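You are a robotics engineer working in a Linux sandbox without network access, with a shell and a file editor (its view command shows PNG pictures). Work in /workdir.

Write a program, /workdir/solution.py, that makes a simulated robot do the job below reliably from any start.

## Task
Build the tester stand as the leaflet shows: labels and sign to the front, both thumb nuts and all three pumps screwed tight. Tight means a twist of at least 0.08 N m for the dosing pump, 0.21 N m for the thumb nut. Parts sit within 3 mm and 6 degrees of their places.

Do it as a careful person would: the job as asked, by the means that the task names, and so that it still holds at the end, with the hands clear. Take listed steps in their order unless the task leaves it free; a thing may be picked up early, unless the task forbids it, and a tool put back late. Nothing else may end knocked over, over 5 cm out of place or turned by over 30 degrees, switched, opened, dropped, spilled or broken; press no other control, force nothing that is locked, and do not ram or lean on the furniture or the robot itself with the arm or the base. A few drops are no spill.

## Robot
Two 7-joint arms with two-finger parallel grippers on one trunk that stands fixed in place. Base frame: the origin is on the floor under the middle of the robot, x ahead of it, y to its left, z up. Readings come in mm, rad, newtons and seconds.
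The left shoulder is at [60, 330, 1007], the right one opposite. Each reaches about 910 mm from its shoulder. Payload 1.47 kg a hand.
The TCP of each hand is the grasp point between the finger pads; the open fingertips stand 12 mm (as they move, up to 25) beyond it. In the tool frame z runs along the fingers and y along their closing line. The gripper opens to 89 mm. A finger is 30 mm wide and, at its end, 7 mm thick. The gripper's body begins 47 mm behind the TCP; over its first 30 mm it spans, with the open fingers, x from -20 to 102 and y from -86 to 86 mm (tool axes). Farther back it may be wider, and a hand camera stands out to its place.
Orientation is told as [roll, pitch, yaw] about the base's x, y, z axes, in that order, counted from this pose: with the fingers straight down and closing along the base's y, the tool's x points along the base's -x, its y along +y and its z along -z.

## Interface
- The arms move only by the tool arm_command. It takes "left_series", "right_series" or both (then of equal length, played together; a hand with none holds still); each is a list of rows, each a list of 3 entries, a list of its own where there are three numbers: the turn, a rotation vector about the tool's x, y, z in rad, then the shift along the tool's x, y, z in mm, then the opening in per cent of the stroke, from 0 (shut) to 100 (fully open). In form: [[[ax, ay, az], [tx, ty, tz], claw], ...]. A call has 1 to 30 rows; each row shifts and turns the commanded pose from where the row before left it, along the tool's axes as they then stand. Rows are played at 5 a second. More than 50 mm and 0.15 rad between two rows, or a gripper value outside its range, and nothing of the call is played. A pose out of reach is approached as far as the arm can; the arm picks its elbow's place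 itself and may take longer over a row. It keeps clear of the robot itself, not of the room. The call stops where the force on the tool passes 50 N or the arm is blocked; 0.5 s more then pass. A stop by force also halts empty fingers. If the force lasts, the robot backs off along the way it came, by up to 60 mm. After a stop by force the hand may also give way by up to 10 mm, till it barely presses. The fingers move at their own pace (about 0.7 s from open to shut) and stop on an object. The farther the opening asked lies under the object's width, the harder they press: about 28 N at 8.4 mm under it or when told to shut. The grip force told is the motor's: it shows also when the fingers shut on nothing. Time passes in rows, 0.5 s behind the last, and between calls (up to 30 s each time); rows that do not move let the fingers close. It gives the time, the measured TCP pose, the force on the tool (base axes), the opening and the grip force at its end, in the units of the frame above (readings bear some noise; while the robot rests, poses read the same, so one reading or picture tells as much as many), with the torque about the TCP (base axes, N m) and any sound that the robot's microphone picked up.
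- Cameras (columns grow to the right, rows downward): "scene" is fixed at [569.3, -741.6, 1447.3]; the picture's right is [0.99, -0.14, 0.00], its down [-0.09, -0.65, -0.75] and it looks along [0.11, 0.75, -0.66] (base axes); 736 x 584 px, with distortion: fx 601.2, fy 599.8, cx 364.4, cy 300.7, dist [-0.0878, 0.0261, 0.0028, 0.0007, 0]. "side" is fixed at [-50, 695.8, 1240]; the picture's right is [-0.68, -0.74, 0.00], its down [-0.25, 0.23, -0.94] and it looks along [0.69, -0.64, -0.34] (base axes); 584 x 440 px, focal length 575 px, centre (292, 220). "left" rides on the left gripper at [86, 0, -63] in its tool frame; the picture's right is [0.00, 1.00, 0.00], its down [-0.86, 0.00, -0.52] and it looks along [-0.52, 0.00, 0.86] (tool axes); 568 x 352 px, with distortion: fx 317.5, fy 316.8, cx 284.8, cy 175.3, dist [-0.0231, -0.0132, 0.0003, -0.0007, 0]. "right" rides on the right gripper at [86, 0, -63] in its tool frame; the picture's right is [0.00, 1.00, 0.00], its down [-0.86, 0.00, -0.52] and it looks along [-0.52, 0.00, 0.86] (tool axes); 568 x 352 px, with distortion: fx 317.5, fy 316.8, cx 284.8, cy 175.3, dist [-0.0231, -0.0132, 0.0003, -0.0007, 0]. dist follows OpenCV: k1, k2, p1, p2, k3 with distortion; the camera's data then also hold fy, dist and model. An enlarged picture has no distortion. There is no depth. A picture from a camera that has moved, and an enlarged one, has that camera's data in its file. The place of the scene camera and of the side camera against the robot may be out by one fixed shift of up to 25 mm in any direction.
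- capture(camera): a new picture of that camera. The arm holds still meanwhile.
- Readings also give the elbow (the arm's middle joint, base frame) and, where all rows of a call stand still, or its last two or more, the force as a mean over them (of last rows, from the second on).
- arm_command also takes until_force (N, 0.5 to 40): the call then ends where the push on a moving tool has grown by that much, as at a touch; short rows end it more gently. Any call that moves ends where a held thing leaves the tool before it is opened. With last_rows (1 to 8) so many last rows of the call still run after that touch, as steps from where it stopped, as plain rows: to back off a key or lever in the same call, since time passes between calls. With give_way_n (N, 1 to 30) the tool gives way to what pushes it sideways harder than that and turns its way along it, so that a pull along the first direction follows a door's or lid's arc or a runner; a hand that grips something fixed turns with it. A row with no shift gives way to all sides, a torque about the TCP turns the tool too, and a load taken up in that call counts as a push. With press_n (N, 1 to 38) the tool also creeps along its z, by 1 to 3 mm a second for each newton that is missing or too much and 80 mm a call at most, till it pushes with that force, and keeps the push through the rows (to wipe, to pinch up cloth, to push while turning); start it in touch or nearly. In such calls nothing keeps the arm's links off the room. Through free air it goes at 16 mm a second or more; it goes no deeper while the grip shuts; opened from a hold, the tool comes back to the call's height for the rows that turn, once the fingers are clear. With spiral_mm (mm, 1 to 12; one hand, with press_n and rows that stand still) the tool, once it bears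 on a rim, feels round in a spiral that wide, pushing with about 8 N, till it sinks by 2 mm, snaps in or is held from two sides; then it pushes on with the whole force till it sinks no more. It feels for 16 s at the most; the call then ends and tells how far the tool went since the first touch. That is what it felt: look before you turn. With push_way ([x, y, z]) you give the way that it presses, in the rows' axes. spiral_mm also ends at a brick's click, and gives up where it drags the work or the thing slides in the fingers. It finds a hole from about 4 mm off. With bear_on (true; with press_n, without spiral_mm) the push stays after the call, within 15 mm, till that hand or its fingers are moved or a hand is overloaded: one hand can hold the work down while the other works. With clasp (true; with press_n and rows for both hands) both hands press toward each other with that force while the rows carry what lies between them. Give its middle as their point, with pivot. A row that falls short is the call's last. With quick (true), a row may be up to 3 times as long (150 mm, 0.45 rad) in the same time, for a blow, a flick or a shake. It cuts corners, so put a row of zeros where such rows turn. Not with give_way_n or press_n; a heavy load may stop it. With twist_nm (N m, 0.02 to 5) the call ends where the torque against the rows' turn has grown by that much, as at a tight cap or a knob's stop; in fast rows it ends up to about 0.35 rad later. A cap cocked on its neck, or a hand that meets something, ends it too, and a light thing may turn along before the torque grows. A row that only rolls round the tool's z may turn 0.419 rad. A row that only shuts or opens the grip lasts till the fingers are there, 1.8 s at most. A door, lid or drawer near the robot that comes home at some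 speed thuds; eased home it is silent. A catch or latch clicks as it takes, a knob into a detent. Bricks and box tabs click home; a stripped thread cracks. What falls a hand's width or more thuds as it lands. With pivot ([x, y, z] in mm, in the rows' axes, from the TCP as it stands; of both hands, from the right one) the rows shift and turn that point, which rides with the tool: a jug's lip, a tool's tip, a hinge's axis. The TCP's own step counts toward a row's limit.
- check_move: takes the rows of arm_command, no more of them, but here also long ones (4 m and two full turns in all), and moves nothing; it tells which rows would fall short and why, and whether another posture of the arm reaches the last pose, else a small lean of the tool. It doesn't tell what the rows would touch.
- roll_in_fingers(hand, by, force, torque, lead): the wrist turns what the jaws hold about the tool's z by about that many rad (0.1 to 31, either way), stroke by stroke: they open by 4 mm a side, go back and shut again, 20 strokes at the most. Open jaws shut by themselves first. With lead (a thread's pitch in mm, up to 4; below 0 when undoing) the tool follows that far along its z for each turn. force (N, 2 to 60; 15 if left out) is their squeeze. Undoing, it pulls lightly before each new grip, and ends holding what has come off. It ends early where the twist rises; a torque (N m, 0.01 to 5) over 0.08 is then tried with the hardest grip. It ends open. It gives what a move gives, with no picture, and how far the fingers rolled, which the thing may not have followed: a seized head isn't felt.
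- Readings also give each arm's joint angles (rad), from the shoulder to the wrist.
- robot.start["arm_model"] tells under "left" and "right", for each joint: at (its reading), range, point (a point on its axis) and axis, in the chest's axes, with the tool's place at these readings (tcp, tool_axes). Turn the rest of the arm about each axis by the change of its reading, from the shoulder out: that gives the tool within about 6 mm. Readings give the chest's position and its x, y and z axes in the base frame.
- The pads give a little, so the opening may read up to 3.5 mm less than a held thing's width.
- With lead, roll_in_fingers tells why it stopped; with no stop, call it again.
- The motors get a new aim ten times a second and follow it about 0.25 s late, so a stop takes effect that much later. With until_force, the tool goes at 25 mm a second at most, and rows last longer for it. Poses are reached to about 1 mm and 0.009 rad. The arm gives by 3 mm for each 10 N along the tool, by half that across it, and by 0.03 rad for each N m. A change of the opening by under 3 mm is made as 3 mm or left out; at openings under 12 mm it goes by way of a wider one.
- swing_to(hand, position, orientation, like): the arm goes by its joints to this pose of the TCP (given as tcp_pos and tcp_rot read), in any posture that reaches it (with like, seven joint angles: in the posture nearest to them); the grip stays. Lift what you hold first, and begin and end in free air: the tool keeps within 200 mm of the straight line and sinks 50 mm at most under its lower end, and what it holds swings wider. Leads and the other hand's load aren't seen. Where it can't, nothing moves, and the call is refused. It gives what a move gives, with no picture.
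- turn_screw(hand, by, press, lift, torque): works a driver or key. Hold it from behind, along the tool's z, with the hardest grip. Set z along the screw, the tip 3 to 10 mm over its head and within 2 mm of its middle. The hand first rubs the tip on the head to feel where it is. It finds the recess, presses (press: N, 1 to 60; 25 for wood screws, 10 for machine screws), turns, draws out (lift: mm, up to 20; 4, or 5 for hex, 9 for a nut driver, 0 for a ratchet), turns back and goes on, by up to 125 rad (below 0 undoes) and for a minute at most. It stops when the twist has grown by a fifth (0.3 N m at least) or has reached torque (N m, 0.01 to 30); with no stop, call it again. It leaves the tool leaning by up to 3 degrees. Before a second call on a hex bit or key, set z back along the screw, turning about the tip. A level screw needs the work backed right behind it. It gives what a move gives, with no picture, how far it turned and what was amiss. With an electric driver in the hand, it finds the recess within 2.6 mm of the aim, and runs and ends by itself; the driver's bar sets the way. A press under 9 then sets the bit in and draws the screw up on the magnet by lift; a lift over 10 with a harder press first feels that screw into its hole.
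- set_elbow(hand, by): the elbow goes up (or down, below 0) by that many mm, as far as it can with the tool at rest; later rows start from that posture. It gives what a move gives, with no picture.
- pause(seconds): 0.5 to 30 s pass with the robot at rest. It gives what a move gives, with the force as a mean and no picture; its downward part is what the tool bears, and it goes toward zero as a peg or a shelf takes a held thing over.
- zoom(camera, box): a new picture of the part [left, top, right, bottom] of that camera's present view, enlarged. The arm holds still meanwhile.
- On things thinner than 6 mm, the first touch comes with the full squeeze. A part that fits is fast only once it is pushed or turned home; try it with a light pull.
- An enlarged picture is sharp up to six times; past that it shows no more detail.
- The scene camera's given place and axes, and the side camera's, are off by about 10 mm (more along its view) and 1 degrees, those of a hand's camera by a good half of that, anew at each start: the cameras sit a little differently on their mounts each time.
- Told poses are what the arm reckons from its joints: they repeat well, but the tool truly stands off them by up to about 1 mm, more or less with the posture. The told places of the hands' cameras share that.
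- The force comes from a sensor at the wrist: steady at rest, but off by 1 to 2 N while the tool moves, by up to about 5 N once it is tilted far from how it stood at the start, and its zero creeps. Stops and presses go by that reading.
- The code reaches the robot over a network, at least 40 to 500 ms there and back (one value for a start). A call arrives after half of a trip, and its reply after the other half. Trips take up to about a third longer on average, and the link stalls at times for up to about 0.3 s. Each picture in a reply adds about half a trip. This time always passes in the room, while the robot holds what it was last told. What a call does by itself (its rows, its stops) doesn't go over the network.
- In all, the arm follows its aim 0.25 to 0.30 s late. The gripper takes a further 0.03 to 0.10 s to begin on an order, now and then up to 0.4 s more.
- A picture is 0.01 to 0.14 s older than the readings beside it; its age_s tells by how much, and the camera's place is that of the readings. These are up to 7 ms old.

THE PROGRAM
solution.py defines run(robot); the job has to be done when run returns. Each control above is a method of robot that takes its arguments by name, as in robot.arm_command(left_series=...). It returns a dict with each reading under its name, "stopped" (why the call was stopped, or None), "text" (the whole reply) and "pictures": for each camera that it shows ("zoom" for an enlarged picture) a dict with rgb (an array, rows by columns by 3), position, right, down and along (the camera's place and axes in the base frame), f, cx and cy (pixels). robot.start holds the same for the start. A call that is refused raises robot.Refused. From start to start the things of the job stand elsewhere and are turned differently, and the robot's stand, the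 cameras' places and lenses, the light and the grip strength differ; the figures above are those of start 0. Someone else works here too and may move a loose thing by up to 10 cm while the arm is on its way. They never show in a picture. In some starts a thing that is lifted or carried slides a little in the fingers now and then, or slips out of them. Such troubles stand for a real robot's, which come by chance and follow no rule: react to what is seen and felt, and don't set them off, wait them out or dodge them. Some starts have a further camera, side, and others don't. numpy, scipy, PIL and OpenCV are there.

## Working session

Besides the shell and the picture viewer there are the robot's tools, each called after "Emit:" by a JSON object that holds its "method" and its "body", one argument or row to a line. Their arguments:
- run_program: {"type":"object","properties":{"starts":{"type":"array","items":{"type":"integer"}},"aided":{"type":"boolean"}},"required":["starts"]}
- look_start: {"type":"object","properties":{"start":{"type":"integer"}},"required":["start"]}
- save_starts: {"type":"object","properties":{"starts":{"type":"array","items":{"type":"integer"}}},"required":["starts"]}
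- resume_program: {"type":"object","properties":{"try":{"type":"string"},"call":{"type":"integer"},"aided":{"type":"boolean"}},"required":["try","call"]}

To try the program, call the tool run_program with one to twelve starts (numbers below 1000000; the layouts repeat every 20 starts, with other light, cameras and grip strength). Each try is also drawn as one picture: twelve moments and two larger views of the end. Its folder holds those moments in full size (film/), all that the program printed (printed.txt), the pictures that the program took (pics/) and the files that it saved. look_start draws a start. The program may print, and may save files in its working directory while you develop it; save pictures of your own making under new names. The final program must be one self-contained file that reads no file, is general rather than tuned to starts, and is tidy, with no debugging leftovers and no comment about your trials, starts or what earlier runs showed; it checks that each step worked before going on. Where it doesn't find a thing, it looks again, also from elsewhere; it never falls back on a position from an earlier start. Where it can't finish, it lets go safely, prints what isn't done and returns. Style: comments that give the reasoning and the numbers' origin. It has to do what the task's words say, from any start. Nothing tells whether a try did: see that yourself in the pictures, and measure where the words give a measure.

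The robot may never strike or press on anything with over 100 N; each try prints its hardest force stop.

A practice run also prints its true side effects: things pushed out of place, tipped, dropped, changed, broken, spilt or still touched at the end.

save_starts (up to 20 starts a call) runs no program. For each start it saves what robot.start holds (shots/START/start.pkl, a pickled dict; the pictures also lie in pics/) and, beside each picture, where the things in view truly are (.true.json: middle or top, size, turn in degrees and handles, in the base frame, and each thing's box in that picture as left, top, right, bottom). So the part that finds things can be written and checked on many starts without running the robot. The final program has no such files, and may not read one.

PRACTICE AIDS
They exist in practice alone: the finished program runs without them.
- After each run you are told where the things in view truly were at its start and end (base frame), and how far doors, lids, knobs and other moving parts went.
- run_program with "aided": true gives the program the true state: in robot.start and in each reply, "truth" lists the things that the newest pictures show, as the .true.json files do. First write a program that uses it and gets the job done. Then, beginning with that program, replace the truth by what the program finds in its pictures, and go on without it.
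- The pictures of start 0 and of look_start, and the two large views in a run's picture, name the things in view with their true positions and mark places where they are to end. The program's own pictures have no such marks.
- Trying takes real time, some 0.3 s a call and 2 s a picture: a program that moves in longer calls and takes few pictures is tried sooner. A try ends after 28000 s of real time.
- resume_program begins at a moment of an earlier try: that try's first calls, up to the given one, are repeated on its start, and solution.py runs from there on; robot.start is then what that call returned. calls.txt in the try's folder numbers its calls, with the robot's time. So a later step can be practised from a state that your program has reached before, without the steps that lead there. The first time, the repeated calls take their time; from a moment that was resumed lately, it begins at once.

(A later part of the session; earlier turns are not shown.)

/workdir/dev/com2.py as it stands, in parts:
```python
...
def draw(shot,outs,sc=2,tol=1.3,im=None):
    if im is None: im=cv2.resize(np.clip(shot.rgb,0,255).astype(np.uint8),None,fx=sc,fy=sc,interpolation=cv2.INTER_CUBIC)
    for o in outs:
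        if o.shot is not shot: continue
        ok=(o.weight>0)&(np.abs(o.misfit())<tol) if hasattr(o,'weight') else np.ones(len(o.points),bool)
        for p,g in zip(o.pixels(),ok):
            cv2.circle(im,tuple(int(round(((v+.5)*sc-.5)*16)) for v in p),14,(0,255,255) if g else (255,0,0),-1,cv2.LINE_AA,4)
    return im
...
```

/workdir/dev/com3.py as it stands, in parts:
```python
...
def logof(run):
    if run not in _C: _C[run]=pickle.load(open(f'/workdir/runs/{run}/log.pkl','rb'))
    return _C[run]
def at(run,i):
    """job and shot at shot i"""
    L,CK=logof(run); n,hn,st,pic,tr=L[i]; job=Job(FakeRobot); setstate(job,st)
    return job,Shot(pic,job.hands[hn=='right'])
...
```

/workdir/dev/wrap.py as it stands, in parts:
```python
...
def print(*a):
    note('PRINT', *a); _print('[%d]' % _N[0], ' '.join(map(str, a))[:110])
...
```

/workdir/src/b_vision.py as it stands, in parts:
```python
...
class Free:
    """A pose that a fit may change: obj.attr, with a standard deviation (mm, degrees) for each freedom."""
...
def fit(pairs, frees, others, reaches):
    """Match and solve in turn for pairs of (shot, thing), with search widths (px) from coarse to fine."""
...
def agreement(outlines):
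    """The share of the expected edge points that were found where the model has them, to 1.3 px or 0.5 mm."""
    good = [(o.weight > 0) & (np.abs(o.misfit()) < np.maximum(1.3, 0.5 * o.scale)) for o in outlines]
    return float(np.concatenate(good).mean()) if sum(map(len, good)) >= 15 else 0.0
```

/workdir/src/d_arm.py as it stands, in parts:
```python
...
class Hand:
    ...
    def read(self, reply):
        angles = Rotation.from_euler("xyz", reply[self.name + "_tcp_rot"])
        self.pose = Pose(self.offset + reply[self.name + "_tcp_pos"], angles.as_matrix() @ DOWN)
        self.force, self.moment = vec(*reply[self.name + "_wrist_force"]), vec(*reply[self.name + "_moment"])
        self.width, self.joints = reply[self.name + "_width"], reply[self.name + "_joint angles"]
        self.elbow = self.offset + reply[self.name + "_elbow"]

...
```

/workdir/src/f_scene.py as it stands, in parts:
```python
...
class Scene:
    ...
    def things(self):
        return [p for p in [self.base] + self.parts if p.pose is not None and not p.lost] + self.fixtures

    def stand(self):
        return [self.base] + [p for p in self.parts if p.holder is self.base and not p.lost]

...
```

```bash
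cd /workdir && awk '/==== STEP dosing/{c++} c>=1' runs/032_start46/trace.txt | grep -v "refine\|# align\|# arc" | cut -c1-210 | sed 's/ q\[[^]]*\]//' | head -120
```

```text
   # ==== STEP dosing pump call 274
275 t=571.6 arm_ l n=26  (479.9, 400.0, 1022.0; yaw 180.0, tilt 0.2) F[ 0.6 -0.2  0.2] M[ 0.02  0.08 -0.01] w=88.8
276 t=574.1 arm_ r n=8  (752.3, -368.1, 930.4; yaw -178.6, tilt 5.7) F[ 0.1  0.4 -0.2] M[-0.04  0.01 -0.01] w=88.8
277 t=0.0 capt r shot 37
278 t=575.9 arm_ r n=1  (752.1, -367.8, 930.7; yaw -178.6, tilt 5.8) F[-0.1  0.4 -0.1] M[-0.06 -0.02 -0.01] w=42.8
279 t=577.0 arm_ r n=2  (752.7, -369.8, 916.2; yaw -179.1, tilt 6.3) F[ 0.1  0.5 -0.1] M[-0.07  0.01 -0.01] w=42.8
280 t=580.7 arm_ r n=15 {'until_force': 4.0} (751.7, -369.8, 860.7; yaw -179.5, tilt 5.9) F[ 0.1  0.2 -0.2] M[-0.01  0.   -0.01] w=42.8
281 t=582.1 arm_ r n=1  (751.6, -369.8, 860.9; yaw -179.5, tilt 5.9) F[0.2 0.1 0. ] M[-0.03  0.02 -0.01] w=30.8
282 t=585.0 arm_ r n=11  (751.8, -369.6, 950.7; yaw -179.6, tilt 5.8) F[ 0.   0.3 -0.4] M[-0.04 -0.02 -0.02] w=30.8
283 t=589.2 arm_ r n=17  (705.3, -70.5, 983.9; yaw -179.2, tilt 6.1) F[ 0.1  0.5 -0.5] M[-0.06  0.   -0.01] w=30.8
284 t=0.0 capt r shot 38
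   # sight ('dosing pump', (-0.0, -0.1, 28.6; yaw 180.0, tilt 6.0)) None cpu 0.2 
285 t=591.1 arm_ r n=3  (706.8, -71.3, 969.1; yaw -179.6, tilt 6.3) F[-0.1  0.4 -0.6] M[-0.06 -0.02 -0.01] w=30.8
286 t=592.2 arm_ r n=2  (706.7, -70.9, 967.9; yaw -179.7, tilt 6.2) F[ 0.1  0.2 -0.3] M[-0.03  0.   -0.01] w=30.8
287 t=597.8 arm_ r n=24 {'until_force': 4.0} (707.6, -70.6, 881.8; yaw -179.7, tilt 5.7) F[0.1 0.3 0.1] M[-0.02  0.02 -0.01] w=30.8 STOP stopped in row 24 (right hand): the force
288 t=598.9 arm_ r n=2  (707.2, -70.7, 882.6; yaw -179.7, tilt 5.6) F[-0.1  0.3 -2.7] M[-0.02  0.03 -0.01] w=30.8
289 t=600.3 arm_ r n=3 {'until_force': 4.0} (706.8, -70.9, 881.7; yaw -179.7, tilt 5.9) F[-0.3  0.8  2.7] M[0.03 0.   0.  ] w=30.8
   # short dosing pump -0.1
290 t=601.6 arm_ r n=3 {'press_n': 4} (707.2, -70.8, 881.7; yaw -179.7, tilt 6.0) F[-1.   0.2  4.2] M[0.02 0.   0.  ] w=30.8
291 t=603.2 arm_ r n=1  (707.2, -70.9, 881.6; yaw -179.7, tilt 5.8) F[0.2 0.3 0.1] M[-0.03  0.02 -0.01] w=43.2
292 t=605.0 arm_ r n=5  (706.7, -71.0, 949.6; yaw -179.7, tilt 6.2) F[0.  0.4 0.1] M[-0.05  0.   -0.01] w=43.2
293 t=610.9 arm_ r n=26  (586.4, -67.8, 972.6; yaw 0.1, tilt 24.0) F[ 0.   0.2 -0.1] M[-0.01 -0.02 -0.02] w=88.4
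294 t=0.0 capt r shot 39
   # check dosing pump 0.96 [ 0.33  0.17 -0.52] [-0.26 -0.02  0.  ]
295 t=613.7 arm_ r n=5  (708.3, -70.7, 947.8; yaw 0.4, tilt 1.1) F[0.2 0.4 0.2] M[-0.06  0.02 -0.01] w=42.4
296 t=0.0 capt r shot 40
297 t=615.5 arm_ r n=2  (710.7, -70.5, 923.7; yaw 0.4, tilt 0.3) F[0.  0.5 0.3] M[-0.06 -0.02 -0.01] w=42.4
298 t=618.8 arm_ r n=13 {'until_force': 4.0} (709.8, -70.7, 877.3; yaw 0.4, tilt 0.5) F[-0.1  0.2  0. ] M[-0.02 -0.02  0.  ] w=42.4
299 t=619.9 arm_ r n=1  (709.7, -70.7, 877.2; yaw 0.4, tilt 0.5) F[0.  0.2 0. ] M[-0.01 -0.01  0.  ] w=30.8
300 t=627.2 arm_ r n=30 {'press_n': 3.5, 'twist_nm': 0.11} (709.5, -71.0, 874.6; yaw 36.3, tilt 0.3) F[-0.5 -0.1  2.5] M[-0.04 -0.03 -0.01] w=30.8
301 t=628.2 arm_ r n=1 {'press_n': 3.5, 'twist_nm': 0.11} (709.4, -71.0, 874.6; yaw 36.3, tilt 0.3) F[-0.6 -0.3  2.7] M[-0.07 -0.04 -0.01] w=30.8
   # stroke dosing pump (9.7, -72.3, 110.3; yaw 35.9, tilt 0.2) 324 False
302 t=629.4 arm_ r n=1  (709.3, -71.0, 872.4; yaw 36.8, tilt 0.3) F[-0.1  0.2 -0.1] M[-0.02 -0.02 -0.01] w=42.8
303 t=630.9 arm_ r n=4  (709.2, -70.9, 923.5; yaw 36.8, tilt 0.1) F[ 0.   0.5 -0.1] M[-0.07  0.   -0.01] w=42.8
304 t=633.4 arm_ r n=9  (709.7, -70.6, 922.9; yaw -143.6, tilt 0.2) F[ 0.2  0.2 -0.1] M[-0.01  0.01 -0.01] w=42.8
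305 t=634.6 arm_ r n=2  (709.7, -70.7, 923.0; yaw -143.8, tilt 0.2) F[0.  0.2 0.1] M[-0.02 -0.01 -0.01] w=42.8
306 t=637.9 arm_ r n=13 {'until_force': 4.0} (709.8, -70.8, 878.8; yaw -143.7, tilt 0.3) F[ 0.   0.5 -0.3] M[-0.06  0.   -0.01] w=42.8
307 t=639.1 arm_ r n=1  (709.8, -70.7, 879.0; yaw -143.7, tilt 0.5) F[ 0.1  0.6 -0.1] M[-0.08 -0.01  0.  ] w=30.8
308 t=644.6 arm_ r n=18 {'press_n': 3.5, 'twist_nm': 0.11} (710.0, -70.8, 877.3; yaw 36.5, tilt 0.2) F[ 0.4 -0.3  3. ] M[-0.03  0.11  0.01] w=30.8
   # stroke dosing pump (10.1, -72.1, 108.8; yaw -143.9, tilt 0.4) 504 False
309 t=645.8 arm_ r n=1  (709.4, -70.6, 874.2; yaw 36.5, tilt 0.2) F[ 0.2  0.5 -0.2] M[-0.06  0.02  0.  ] w=43.2
310 t=647.4 arm_ r n=4  (709.4, -70.8, 924.9; yaw 36.5, tilt 0.2) F[ 0.1  0.3 -0.1] M[-0.03  0.   -0.01] w=43.2
311 t=649.9 arm_ r n=9  (709.4, -70.5, 924.8; yaw -143.3, tilt 0.3) F[ 0.2  0.1 -0.1] M[-0.01  0.01 -0.01] w=43.2
312 t=651.0 arm_ r n=2  (710.2, -70.3, 923.9; yaw -143.4, tilt 0.3) F[ 0.1  0.4 -0.1] M[-0.05  0.01 -0.01] w=43.2
313 t=654.4 arm_ r n=13 {'until_force': 4.0} (710.8, -70.7, 877.9; yaw -143.4, tilt 0.2) F[ 0.1  0.3 -0.1] M[-0.04  0.01  0.  ] w=43.2
314 t=655.9 arm_ r n=1  (710.7, -70.7, 877.9; yaw -143.4, tilt 0.2) F[ 0.   0.4 -0.2] M[-0.05  0.01  0.  ] w=30.8
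315 t=660.3 arm_ r n=18 {'press_n': 3.5, 'twist_nm': 0.11} (709.8, -71.2, 876.3; yaw 36.6, tilt 0.1) F[-0.7  0.4  2.6] M[-0.04  0.04  0.01] w=30.8
   # stroke dosing pump (10.8, -72.3, 107.2; yaw 36.1, tilt 0.3) 684 False
316 t=661.4 arm_ r n=1  (709.9, -70.9, 874.1; yaw 36.6, tilt 0.1) F[0.  0.3 0.1] M[-0.03 -0.01  0.  ] w=43.2
317 t=662.9 arm_ r n=4  (710.0, -71.5, 923.4; yaw 36.6, tilt 0.1) F[ 0.2  0.3 -0.2] M[-0.04  0.02 -0.01] w=43.2
318 t=665.5 arm_ r n=9  (710.1, -70.8, 923.6; yaw -143.3, tilt 0.0) F[ 0.   0.2 -0.1] M[-0.02  0.   -0.01] w=43.2
319 t=666.6 arm_ r n=2  (710.1, -70.7, 923.8; yaw -143.4, tilt 0.0) F[ 0.1  0.3 -0.2] M[-0.04  0.   -0.01] w=43.2
320 t=669.9 arm_ r n=13 {'until_force': 4.0} (709.9, -70.5, 878.2; yaw -143.4, tilt 0.0) F[ 0.2  0.3 -0.2] M[-0.04  0.02  0.  ] w=43.2
321 t=671.0 arm_ r n=1  (709.9, -70.6, 878.2; yaw -143.4, tilt 0.1) F[0.3 0.3 0. ] M[-0.04  0.03  0.  ] w=30.8
322 t=672.9 arm_ r n=18 {'press_n': 3.5, 'twist_nm': 0.11} (709.6, -71.0, 877.8; yaw 168.0, tilt 0.2) F[0.5 0.5 0.5] M[-0.03  0.03 -0.13] w=30.8 STOP stopped in row 6 (right hand
323 t=674.1 arm_ r n=2  (709.6, -71.0, 877.7; yaw 165.9, tilt 0.3) F[ 0.2 -0.1  0.2] M[-0.04  0.03  0.  ] w=30.8
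324 t=675.2 arm_ r n=2  (709.7, -70.9, 877.7; yaw 163.8, tilt 0.2) F[ 0.7  0.1 -0.1] M[-0.04  0.02  0.14] w=30.8
325 t=676.4 arm_ r n=2  (709.7, -70.9, 877.7; yaw 161.7, tilt 0.2) F[0.3 0.1 0.1] M[-0.04  0.01  0.34] w=30.8
326 t=677.5 arm_ r n=2  (709.7, -70.9, 877.7; yaw 159.5, tilt 0.2) F[ 0.1  0.3 -0.1] M[-0.04 -0.01  0.28] w=30.8
   # stroke dosing pump (9.6, -72.2, 106.8; yaw -21.0, tilt 0.2) 741 True
327 t=678.6 arm_ r n=1  (709.7, -70.9, 877.7; yaw 159.0, tilt 0.2) F[0.  0.3 0.1] M[-0.04  0.   -0.01] w=42.8
328 t=680.5 arm_ r n=5  (709.4, -71.3, 947.7; yaw 159.0, tilt 1.1) F[ 0.1  0.1 -0.4] M[-0.02  0.02 -0.01] w=42.8
   # TIGHT dosing pump turned 741 yaw -21
329 t=687.1 arm_ r n=29  (585.9, -64.3, 969.1; yaw -0.2, tilt 24.0) F[ 0.1  0.5 -0.3] M[-0.06 -0.02 -0.04] w=88.8
330 t=0.0 capt r shot 41
   # check dosing pump 0.81 [-0.09  0.08 -0.78] [-0.03 -0.03  2.81]
   # ==== STEP dosing pump call 330
331 t=693.7 arm_ r n=26  (753.4, -298.7, 930.7; yaw -178.3, tilt 6.3) F[ 0.1  0.3 -0.3] M[-0.04  0.   -0.01] w=88.8
332 t=0.0 capt r shot 42
333 t=695.4 arm_ r n=1  (753.4, -298.6, 930.7; yaw -178.3, tilt 6.3) F[ 0.   0.4 -0.2] M[-0.05  0.   -0.01] w=43.2
334 t=696.5 arm_ r n=2  (751.8, -299.3, 916.0; yaw -179.8, tilt 5.7) F[ 0.2  0.2 -0.3] M[-0.02  0.03 -0.01] w=43.2
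335 t=700.3 arm_ r n=15 {'until_force': 4.0} (751.8, -298.8, 860.9; yaw -179.8, tilt 5.8) F[0.2 0.4 0. ] M[-0.04  0.02 -0.01] w=43.2
336 t=701.5 arm_ r n=1  (751.9, -298.9, 860.8; yaw -179.8, tilt 5.9) F[0.1 0.4 0. ] M[-0.05  0.   -0.01] w=30.8
337 t=704.4 arm_ r n=11  (751.9, -298.9, 951.8; yaw 179.7, tilt 5.9) F[ 0.2  0.3 -0.3] M[-0.04  0.03 -0.02] w=30.8
338 t=708.8 arm_ r n=17  (700.6, -1.2, 985.3; yaw -179.4, tilt 9.0) F[0.4 0.3 0.2] M[-0.03  0.05 -0.01] w=30.8
339 t=0.0 capt r shot 43
   # sight ('dosing pump', (-0.1, -0.1, 28.4; yaw 180.0, tilt 6.0)) None cpu 0.3 
340 t=710.6 arm_ r n=3  (703.0, -0.7, 968.1; yaw -179.4, tilt 8.1) F[ 0.1  0.3 -0.1] M[-0.04  0.   -0.01] w=30.8
341 t=711.9 arm_ r n=2  (703.9, 0.2, 969.3; yaw -179.9, tilt 7.8) F[0.1 0.5 0.2] M[-0.05  0.02 -0.02] w=30.8
342 t=713.0 arm_ r n=2  (702.7, -0.2, 967.6; yaw -179.4, tilt 8.1) F[ 0.1  0.3 -0.3] M[-0.02 -0.01 -0.01] w=30.8
343 t=714.1 arm_ r n=2  (702.9, -0.2, 968.4; yaw -179.4, tilt 8.1) F[-0.1  0.1 -0.4] M[-0.01 -0.02 -0.01] w=30.8
344 t=719.6 arm_ r n=24 {'until_force': 4.0} (706.8, 1.8, 886.7; yaw -180.0, tilt 6.1) F[-0.2  0.2  0.4] M[-0.02 -0.02  0.  ] w=30.8 STOP stopped in row 24 (right hand): the forc
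345 t=720.8 arm_ r n=2  (706.8, 1.7, 888.7; yaw -180.0, tilt 6.1) F[ 0.1  0.4 -0.1] M[-0.04  0.01 -0.01] w=30.8
346 t=722.5 arm_ r n=6 {'until_force': 4.0} (707.3, 2.0, 886.8; yaw -180.0, tilt 6.1) F[-0.2  0.3  0.6] M[-0.05 -0.02 -0.01] w=30.8 STOP stopped in row 5 (right hand): the force 
   # short dosing pump 4.2
347 t=723.8 arm_ r n=3 {'press_n': 4} (707.4, 2.0, 886.8; yaw 180.0, tilt 6.2) F[-0.9  0.   3.5] M[-0.09  0.02 -0.01] w=30.8
348 t=724.9 arm_ r n=1  (706.9, 1.7, 882.8; yaw -179.5, tilt 6.1) F[0.1 0.3 0. ] M[-0.04  0.01 -0.01] w=43.2
349 t=726.6 arm_ r n=5  (706.2, 1.3, 953.2; yaw -179.5, tilt 7.7) F[0.2 0.2 0. ] M[-0.02  0.02 -0.01] w=43.2
350 t=732.6 arm_ r n=26  (585.5, 6.2, 974.6; yaw 0.1, tilt 23.9) F[ 0.2  0.1 -0.2] M[-0.01  0.   -0.02] w=88.8
351 t=0.0 capt r shot 44
   # check dosing pump 0.96 [1.05 1.62 3.41] [-3.76  0.04 -0.  ]
352 t=735.4 arm_ r n=5  (708.9, 0.4, 947.1; yaw 0.6, tilt 7.0) F[ 0.2 -0.2 -0.1] M[0.04 0.02 0.  ] w=42.8
353 t=0.0 capt r shot 45
354 t=737.3 arm_ r n=2  (707.4, 0.1, 923.4; yaw 0.6, tilt 5.9) F[0.1 0.3 0.2] M[-0.02  0.01 -0.01] w=42.8
355 t=740.6 arm_ r n=13 {'until_force': 4.0} (708.4, 0.1, 877.5; yaw 0.6, tilt 3.7) F[ 0.1  0.2 -0.1] M[-0.02  0.01  0.  ] w=42.8
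356 t=741.7 arm_ r n=1  (708.3, 0.3, 877.6; yaw 0.6, tilt 3.7) F[ 0.2  0.3 -0.2] M[-0.04  0.02 -0.01] w=32.0
357 t=749.7 arm_ r n=30 {'press_n': 3.5, 'twist_nm': 0.11} (709.2, 0.3, 870.1; yaw 41.8, tilt 3.4) F[ 0.5 -1.1  1.1] M[-0.1  -0.07 -0.02] w=30.8
   # stroke dosing pump (10.5, -0.1, 105.6; yaw 41.2, tilt 2.7) 319 False
358 t=750.8 arm_ r n=1  (708.3, 0.5, 870.0; yaw 41.9, tilt 3.8) F[ 0.1  0.2 -0.1] M[-0.02  0.01 -0.01] w=42.8
359 t=752.4 arm_ r n=4  (707.7, 0.6, 919.1; yaw 41.9, tilt 5.2) F[ 0.1  0.6 -0.5] M[-0.08  0.   -0.02] w=42.8
360 t=755.1 arm_ r n=9  (707.8, 0.9, 918.9; yaw -138.7, tilt 5.2) F[ 0.1  0.1 -0.4] M[0.01 0.01 0.  ] w=42.8
361 t=756.2 arm_ r n=2  (707.4, -0.1, 922.6; yaw -138.7, tilt 5.5) F[ 0.   0.1 -0.2] M[ 0.    0.   -0.01] w=42.8
362 t=759.6 arm_ r n=13 {'until_force': 4.0} (708.7, 0.7, 879.1; yaw -138.8, tilt 3.7) F[0.1 0.3 0. ] M[-0.04  0.   -0.01] w=42.8
363 t=760.8 arm_ r n=1  (708.7, 0.7, 879.0; yaw -138.8, tilt 3.7) F[0.  0.3 0.1] M[-0.06  0.   -0.01] w=30.8
364 t=766.3 arm_ r n=18 {'press_n': 3.5, 'twist_nm': 0.11} (709.1, 0.5, 876.8; yaw 42.2, tilt 4.0) F[0.5 0.  2.3] M[-0.14 -0.14 -0.02] w=30.8
   # stroke dosing pump (11.9, 0.4, 108.2; yaw -137.9, tilt 7.7) 498 False
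365 t=767.5 arm_ r n=1  (709.0, 0.4, 875.5; yaw 42.2, tilt 3.8) F[-0.1  0.  -0.1] M[ 0.   -0.02 -0.01] w=42.8
366 t=769.0 arm_ r n=4  (707.8, 0.4, 925.3; yaw 42.3, tilt 5.8) F[0.1 0.3 0.2] M[-0.03  0.02  0.  ] w=42.8
367 t=771.6 arm_ r n=9  (708.0, 0.3, 925.7; yaw -137.9, tilt 5.9) F[-0.1  0.1  0.2] M[ 0.   -0.02 -0.01] w=42.8
368 t=772.8 arm_ r n=2  (708.1, 0.3, 921.9; yaw -138.0, tilt 5.4) F[0.  0.1 0. ] M[-0.01 -0.01  0.  ] w=42.8
369 t=775.9 arm_ r n=12 {'until_force': 4.0} (708.1, 0.4, 878.7; yaw -138.0, tilt 4.1) F[0.1 0.2 0. ] M[-0.01  0.01  0.  ] w=42.8
370 t=777.1 arm_ r n=1  (708.2, 0.6, 879.2; yaw -138.0, tilt 3.8) F[-0.1  0.1  0.5] M[-0.01 -0.02 -0.01] w=30.8
371 t=782.2 arm_ r n=18 {'press_n': 3.5, 'twist_nm': 0.11} (708.8, 1.0, 876.9; yaw 41.8, tilt 3.9) F[ 0.4 -0.2  3.5] M[-0.19 -0.12  0.  ] w=30.8
   # stroke dosing pump (11.2, 0.8, 107.1; yaw 41.7, tilt 8.0) 678 False
372 t=783.5 arm_ r n=1  (708.5, 0.4, 875.1; yaw 42.2, tilt 3.9) F[ 0.1  0.2 -0.2] M[-0.01  0.01  0.  ] w=42.8
373 t=785.3 arm_ r n=4  (707.3, 0.3, 925.5; yaw 42.1, tilt 5.6) F[ 0.1  0.2 -0.5] M[-0.01  0.   -0.01] w=42.8
374 t=788.0 arm_ r n=9  (707.6, 0.1, 925.6; yaw -138.2, tilt 5.7) F[ 0.   0.1 -0.1] M[ 0.    0.   -0.01] w=42.8
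375 t=789.2 arm_ r n=2  (707.8, 0.2, 922.3; yaw -138.3, tilt 5.7) F[-0.2  0.1  0. ] M[-0.01 -0.03  0.  ] w=42.8
376 t=792.5 arm_ r n=13 {'until_force': 4.0} (707.8, 0.7, 877.5; yaw -138.3, tilt 3.6) F[-0.1  0.2  0. ] M[-0.01 -0.02  0.  ] w=42.8
377 t=793.7 arm_ r n=1  (707.9, 0.7, 877.5; yaw -138.2, tilt 3.6) F[0.1 0.1 0. ] M[ 0.   -0.01  0.  ] w=30.4
```

```bash
cd /workdir && ls runs/032_start42/pics | tail -8; cat runs/032_start42/printed.txt | tail -20; grep -n "# align" runs/032_start4[456]/trace.txt | wc -l; cat > dev/a1.py <<'E'
exec(open('dev/com3.py').read())
np.set_printoptions(precision=2,suppress=True,linewidth=200)
for run in ['032_start44','032_start46']:
    L,CK=logof(run); out=[]
    for i in range(12,len(L)):
        j,s=at(run,i)
        frees = [Free(j.base, "pose", (1.5, 1.5, 0.5, 0, 0, 0.4))]
        o=fit([(s,t) for t in j.stand()],frees,j.things(),(4,2,2))
        b=[x for x in o if x.thing is j.base]
        if s.hand.load or True: out.append('%d%s %.2f(%d) %.2f(%d)'%(i,'*' if s.hand.load else '',agreement(b),sum(len(x.points) for x in b),agreement(o),sum(len(x.points) for x in o)))
    print(run,' | '.join(out))
E
python3 dev/a1.py
```

```text
327_right.json
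327_right.png
330_right.json
330_right.png
333_right.json
333_right.png
336_right.json
336_right.png
[70] trouble: the orange bottle stopped 18.3 mm above its seat
[279] trouble: the stand is not where it was
[282] trouble: the stand is not where it was
[285] trouble: the stand is not where it was
[288] trouble: the stand is not where it was
[291] trouble: the stand is not where it was
[294] trouble: the stand is not where it was
GAVE UP the dosing pump could not be fitted
Traceback (most recent call last):
  File "solution.py", line 1666, in run
    _print('calls', _N[0], 'shots', len(_LOG), 'wall %.0f' % (time.time() - t))
                                                                            ^
UnboundLocalError: cannot access local variable 't' where it is not associated with a value
99
032_start44 12 0.81(608) 0.81(608) | 13 0.00(0) 0.00(0) | 14 0.00(0) 0.00(0) | 15* 0.97(432) 0.97(432) | 16 0.96(995) 0.96(1084) | 17 0.98(264) 0.98(264) | 18* 0.87(487) 0.88(538) | 19 0.97(900) 0.95(1137) | 20 0.00(0) 0.00(0) | 21* 0.80(691) 0.80(783) | 22 0.95(774) 0.92(1160) | 23 0.00(0) 0.00(0) | 24* 0.91(342) 0.90(442) | 25 0.93(644) 0.91(1180) | 26 0.00(0) 0.00(0) | 27* 0.95(172) 0.96(224) | 28 0.92(669) 0.89(1354) | 29 0.00(3) 0.00(3) | 30* 0.64(503) 0.72(716) | 31 0.95(570) 0.94(1235) | 32 1.00(19) 1.00(19) | 33 0.00(6) 0.00(6) | 34* 0.68(517) 0.75(734) | 35 0.95(571) 0.92(1242) | 36 1.00(53) 1.00(53) | 37* 0.67(589) 0.74(1030) | 38 0.95(659) 0.93(1466) | 39 0.91(318) 0.88(997) | 40 0.93(660) 0.91(1467) | 41 0.92(215) 0.92(266) | 42* 0.68(567) 0.76(1067) | 43 0.91(670) 0.90(1522) | 44 0.78(203) 0.80(975) | 45 0.92(670) 0.88(1527) | 46 0.75(399) 0.78(529) | 47* 0.75(515) 0.82(993) | 48 0.91(660) 0.90(1568) | 49 0.62(614) 0.71(1060) | 50 0.92(660) 0.89(1574) | 51 0.82(582) 0.83(911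) | 52* 1.00(84) 0.90(261) | 53 0.90(366) 0.86(1182) | 54 0.74(239) 0.75(1157)
032_start46 12 0.00(7) 0.00(7) | 13* 0.93(295) 0.93(295) | 14 0.97(998) 0.95(1087) | 15 0.95(265) 0.93(295) | 16* 0.80(637) 0.79(667) | 17* 0.77(675) 0.77(705) | 18* 0.79(676) 0.78(706) | 19 0.97(898) 0.94(1135) | 20 0.00(0) 0.00(0) | 21* 0.90(628) 0.89(701) | 22 0.95(772) 0.92(1158) | 23 0.00(0) 0.00(0) | 24* 0.90(327) 0.89(402) | 25 0.92(649) 0.88(1185) | 26 0.00(0) 0.00(0) | 27* 0.86(143) 0.89(189) | 28 0.91(672) 0.88(1356) | 29 0.00(0) 0.00(0) | 30* 0.59(461) 0.68(663) | 31* 0.69(456) 0.75(653) | 32 0.96(142) 0.87(514) | 33 0.91(585) 0.88(1245) | 34 0.00(6) 0.00(6) | 35* 0.63(482) 0.71(697) | 36 0.93(571) 0.91(1245) | 37 1.00(43) 1.00(43) | 38* 0.69(582) 0.73(1002) | 39 0.94(658) 0.90(1466) | 40 0.77(222) 0.78(863) | 41 0.93(661) 0.90(1459) | 42 0.91(173) 0.83(214) | 43* 0.75(508) 0.78(1013) | 44 0.90(667) 0.87(1516) | 45 0.73(197) 0.68(947) | 46 0.92(670) 0.90(1521) | 47 0.80(373) 0.79(495) | 48* 0.78(522) 0.82(979) | 49 0.96(594) 0.89(1398) | 50 0.92(660) 0.88(1574) | 51 0.62(596) 0.71(1059) | 52 0.91(660) 0.88(1575) | 53 0.82(568) 0.84(909) | 54* 0.99(89) 0.92(268) | 55 0.88(355) 0.84(1174) | 56 0.72(240) 0.73(1163)
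```

```bash
cd /workdir && python3 - <<'E'
exec(open('dev/com3.py').read())
from PIL import Image
j,s=at('032_start46',38)
frees = [Free(j.base, "pose", (1.5, 1.5, 0.5, 0, 0, 0.4))]
o=fit([(s,t) for t in j.stand()],frees,j.things(),(4,2,2))
a=draw(s,o)
b=cv2.resize(np.array(Image.open('runs/032_start42/pics/336_right.png').convert('RGB')),None,fx=2,fy=2,interpolation=cv2.INTER_CUBIC)
Image.fromarray(np.vstack([a,b])).save('pics/m.png')
E
```

```text
(no output)
```

View /workdir/pics/m.png

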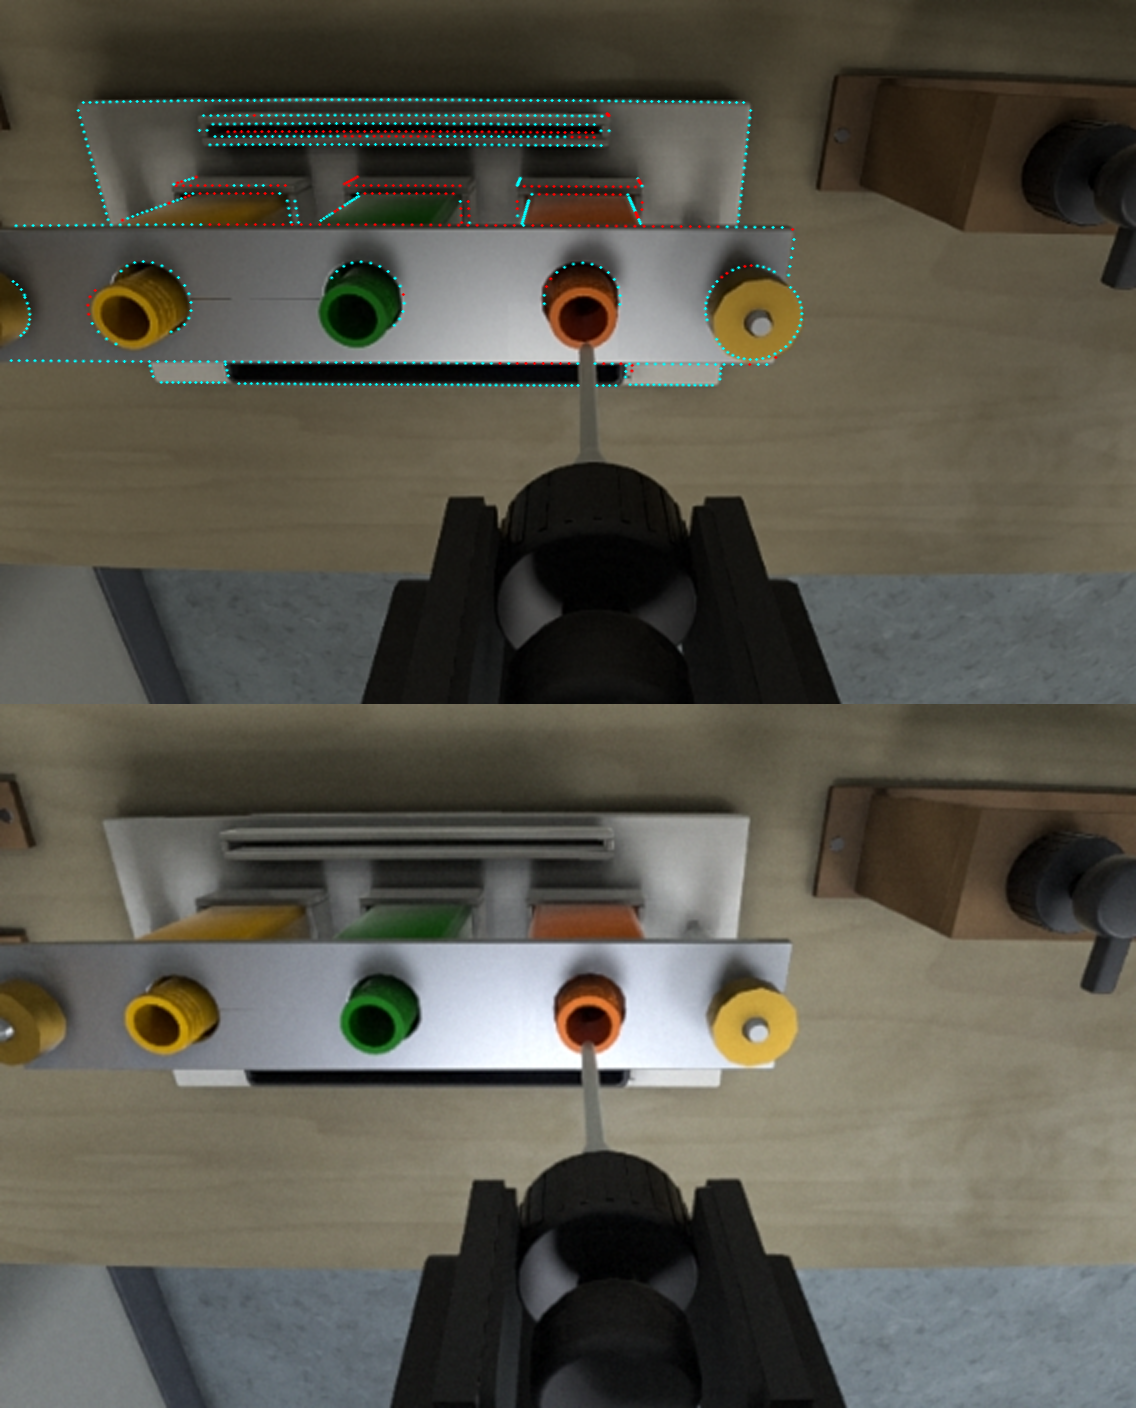

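```bash
cd /workdir && grep -h "# check\|# short" runs/032_start4[456]/trace.txt runs/031*/trace.txt runs/029*/trace.txt | cut -c6- | sort | cut -c1-90
```

```text
check dosing pump 0.72 [-0.34 -0.07 -0.48] [ 0.12 -0.01 -0.  ]
check dosing pump 0.73 [ 0.18 -0.19 -0.79] [0.57 0.04 0.  ]
check dosing pump 0.81 [ 0.34 -0.22 -0.86] [0.24 0.05 0.01]
check dosing pump 0.81 [-0.09  0.08 -0.78] [-0.03 -0.03  2.81]
check dosing pump 0.81 [-0.33 -0.25 -0.51] [-0.2  -0.04 -6.13]
check dosing pump 0.82 [ 0.    0.02 -0.74] [-0.08 -0.03  0.01]
check dosing pump 0.83 [ 0.12  0.09 -0.67] [-0.26  0.04  0.01]
check dosing pump 0.84 [ 0.01 -0.34 -0.57] [0.06 0.   0.  ]
check dosing pump 0.85 [ 0.05 -0.36 -0.6 ] [0.1  0.01 0.01]
check dosing pump 0.89 [ 0.13  0.42 -0.75] [0.13 0.01 0.  ]
check dosing pump 0.89 [ 0.52  0.47 -0.63] [-0.14  0.04 -0.  ]
check dosing pump 0.96 [ 0.33  0.17 -0.52] [-0.26 -0.02  0.  ]
check dosing pump 0.96 [1.05 1.62 3.41] [-3.76  0.04 -0.  ]
check dosing pump 0.97 [ 0.01 -0.06 -0.58] [ 0.03 -0.04  0.  ]
check dosing pump 0.99 [ 0.03  0.24 -0.31] [ 0.14 -0.05 -0.01]
check dosing pump 1.0 [ 0.17  0.17 -0.47] [-0.01  0.    0.  ]
check dosing pump 1.0 [ 0.55  0.1  -0.5 ] [0.22 0.03 0.01]
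check dosing pump 1.0 [ 0.67  0.91 -0.82] [0.08 0.03 0.01]
check drip tray 0.84 [-0.22  1.03  0.15] [-0.16  0.05  1.09]
check drip tray 0.89 [ 0.3  -0.73  0.21] [ 0.35  0.   -0.93]
check drip tray 0.97 [0.99 0.99 0.57] [0.25 0.06 0.27]
check drip tray 0.98 [1.47 0.67 0.29] [0.27 0.05 0.49]
check green bottle 0.95 [ 0.88 -0.65 -0.5 ] [-0.11  0.25 -0.23]
check green bottle 0.95 [0.36 0.26 0.1 ] [ 0.15  0.16 -0.21]
check green bottle 0.96 [ 0.75 -0.48 -0.06] [ 0.11  0.15 -0.12]
check locking plate 0.93 [ 0.66 -0.48  0.3 ] [ 0.07 -0.04 -0.07]
check locking plate 0.95 [ 0.55 -0.37  0.66] [ 0.06  0.   -0.2 ]
check locking plate 0.98 [1.13 0.69 0.28] [0.21 0.11 0.47]
check orange bottle 0.62 [-0.37  0.16  0.38] [-0.08 -0.07 -0.11]
check orange bottle 0.89 [ 0.61 -0.19  1.59] [-0.01  0.66  0.19]
check orange bottle 0.93 [0.21 0.09 0.55] [-0.16 -0.37  0.39]
check sign 0.69 [-3.85  2.01 -0.35] [ 0.76 -1.08 -1.23]
check sign 0.89 [-3.57  0.08 -1.7 ] [ 0.04 -1.19 -0.21]
check sign 0.96 [-3.36 -0.07 -1.88] [ 0.18 -1.28  0.44]
check thumb nut 0.88 [ 0.44  0.38 -0.1 ] [-0.03  0.02  0.  ]
check thumb nut 0.92 [ 0.48 -0.01  0.2 ] [-0.03  0.03 -0.  ]
check thumb nut 0.92 [ 0.49 -0.07  0.85] [-0.18 -0.18 -0.  ]
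check thumb nut 0.94 [0.   0.65 0.05] [ 0.12  0.09 -0.  ]
check thumb nut 0.94 [0.09 0.37 0.05] [0.07 0.05 0.  ]
check thumb nut 0.98 [0.17 0.26 0.02] [ 0.07  0.05 -0.  ]
check yellow bottle 0.81 [-0.67  0.56  2.27] [0.41 0.42 1.4 ]
check yellow bottle 0.88 [ 0.27 -0.38  0.02] [-0.1  -0.3  -0.36]
check yellow bottle 0.91 [1.72 0.31 0.09] [0.23 0.34 1.02]
short dosing pump -0.1
short dosing pump -0.2
short dosing pump -0.3
short dosing pump -0.6
short dosing pump -0.7
short dosing pump -0.7
short dosing pump 0.1
short dosing pump 0.2
short dosing pump 4.2
short dosing pump 4.9
short drip tray -0.2
short drip tray -0.6
short drip tray 0.1
short drip tray 0.5
short green bottle -0.5
short green bottle -0.8
short green bottle -1.2
short locking plate 0.4
short locking plate 1.0
short locking plate 1.1
short orange bottle -0.5
short orange bottle 0.1
short orange bottle 0.7
short orange bottle 17.6
short orange bottle 18.2
short sign 0 -0.3
short sign 0 -0.4
short sign 0 -0.9
short thumb nut -0.5
short thumb nut 0.1
short thumb nut 0.4
short thumb nut 0.7
short thumb nut 0.9
short thumb nut 1.0
short thumb nut 13.4
short thumb nut 13.5
short yellow bottle -0.4
short yellow bottle -0.9
short yellow bottle 0.3
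```

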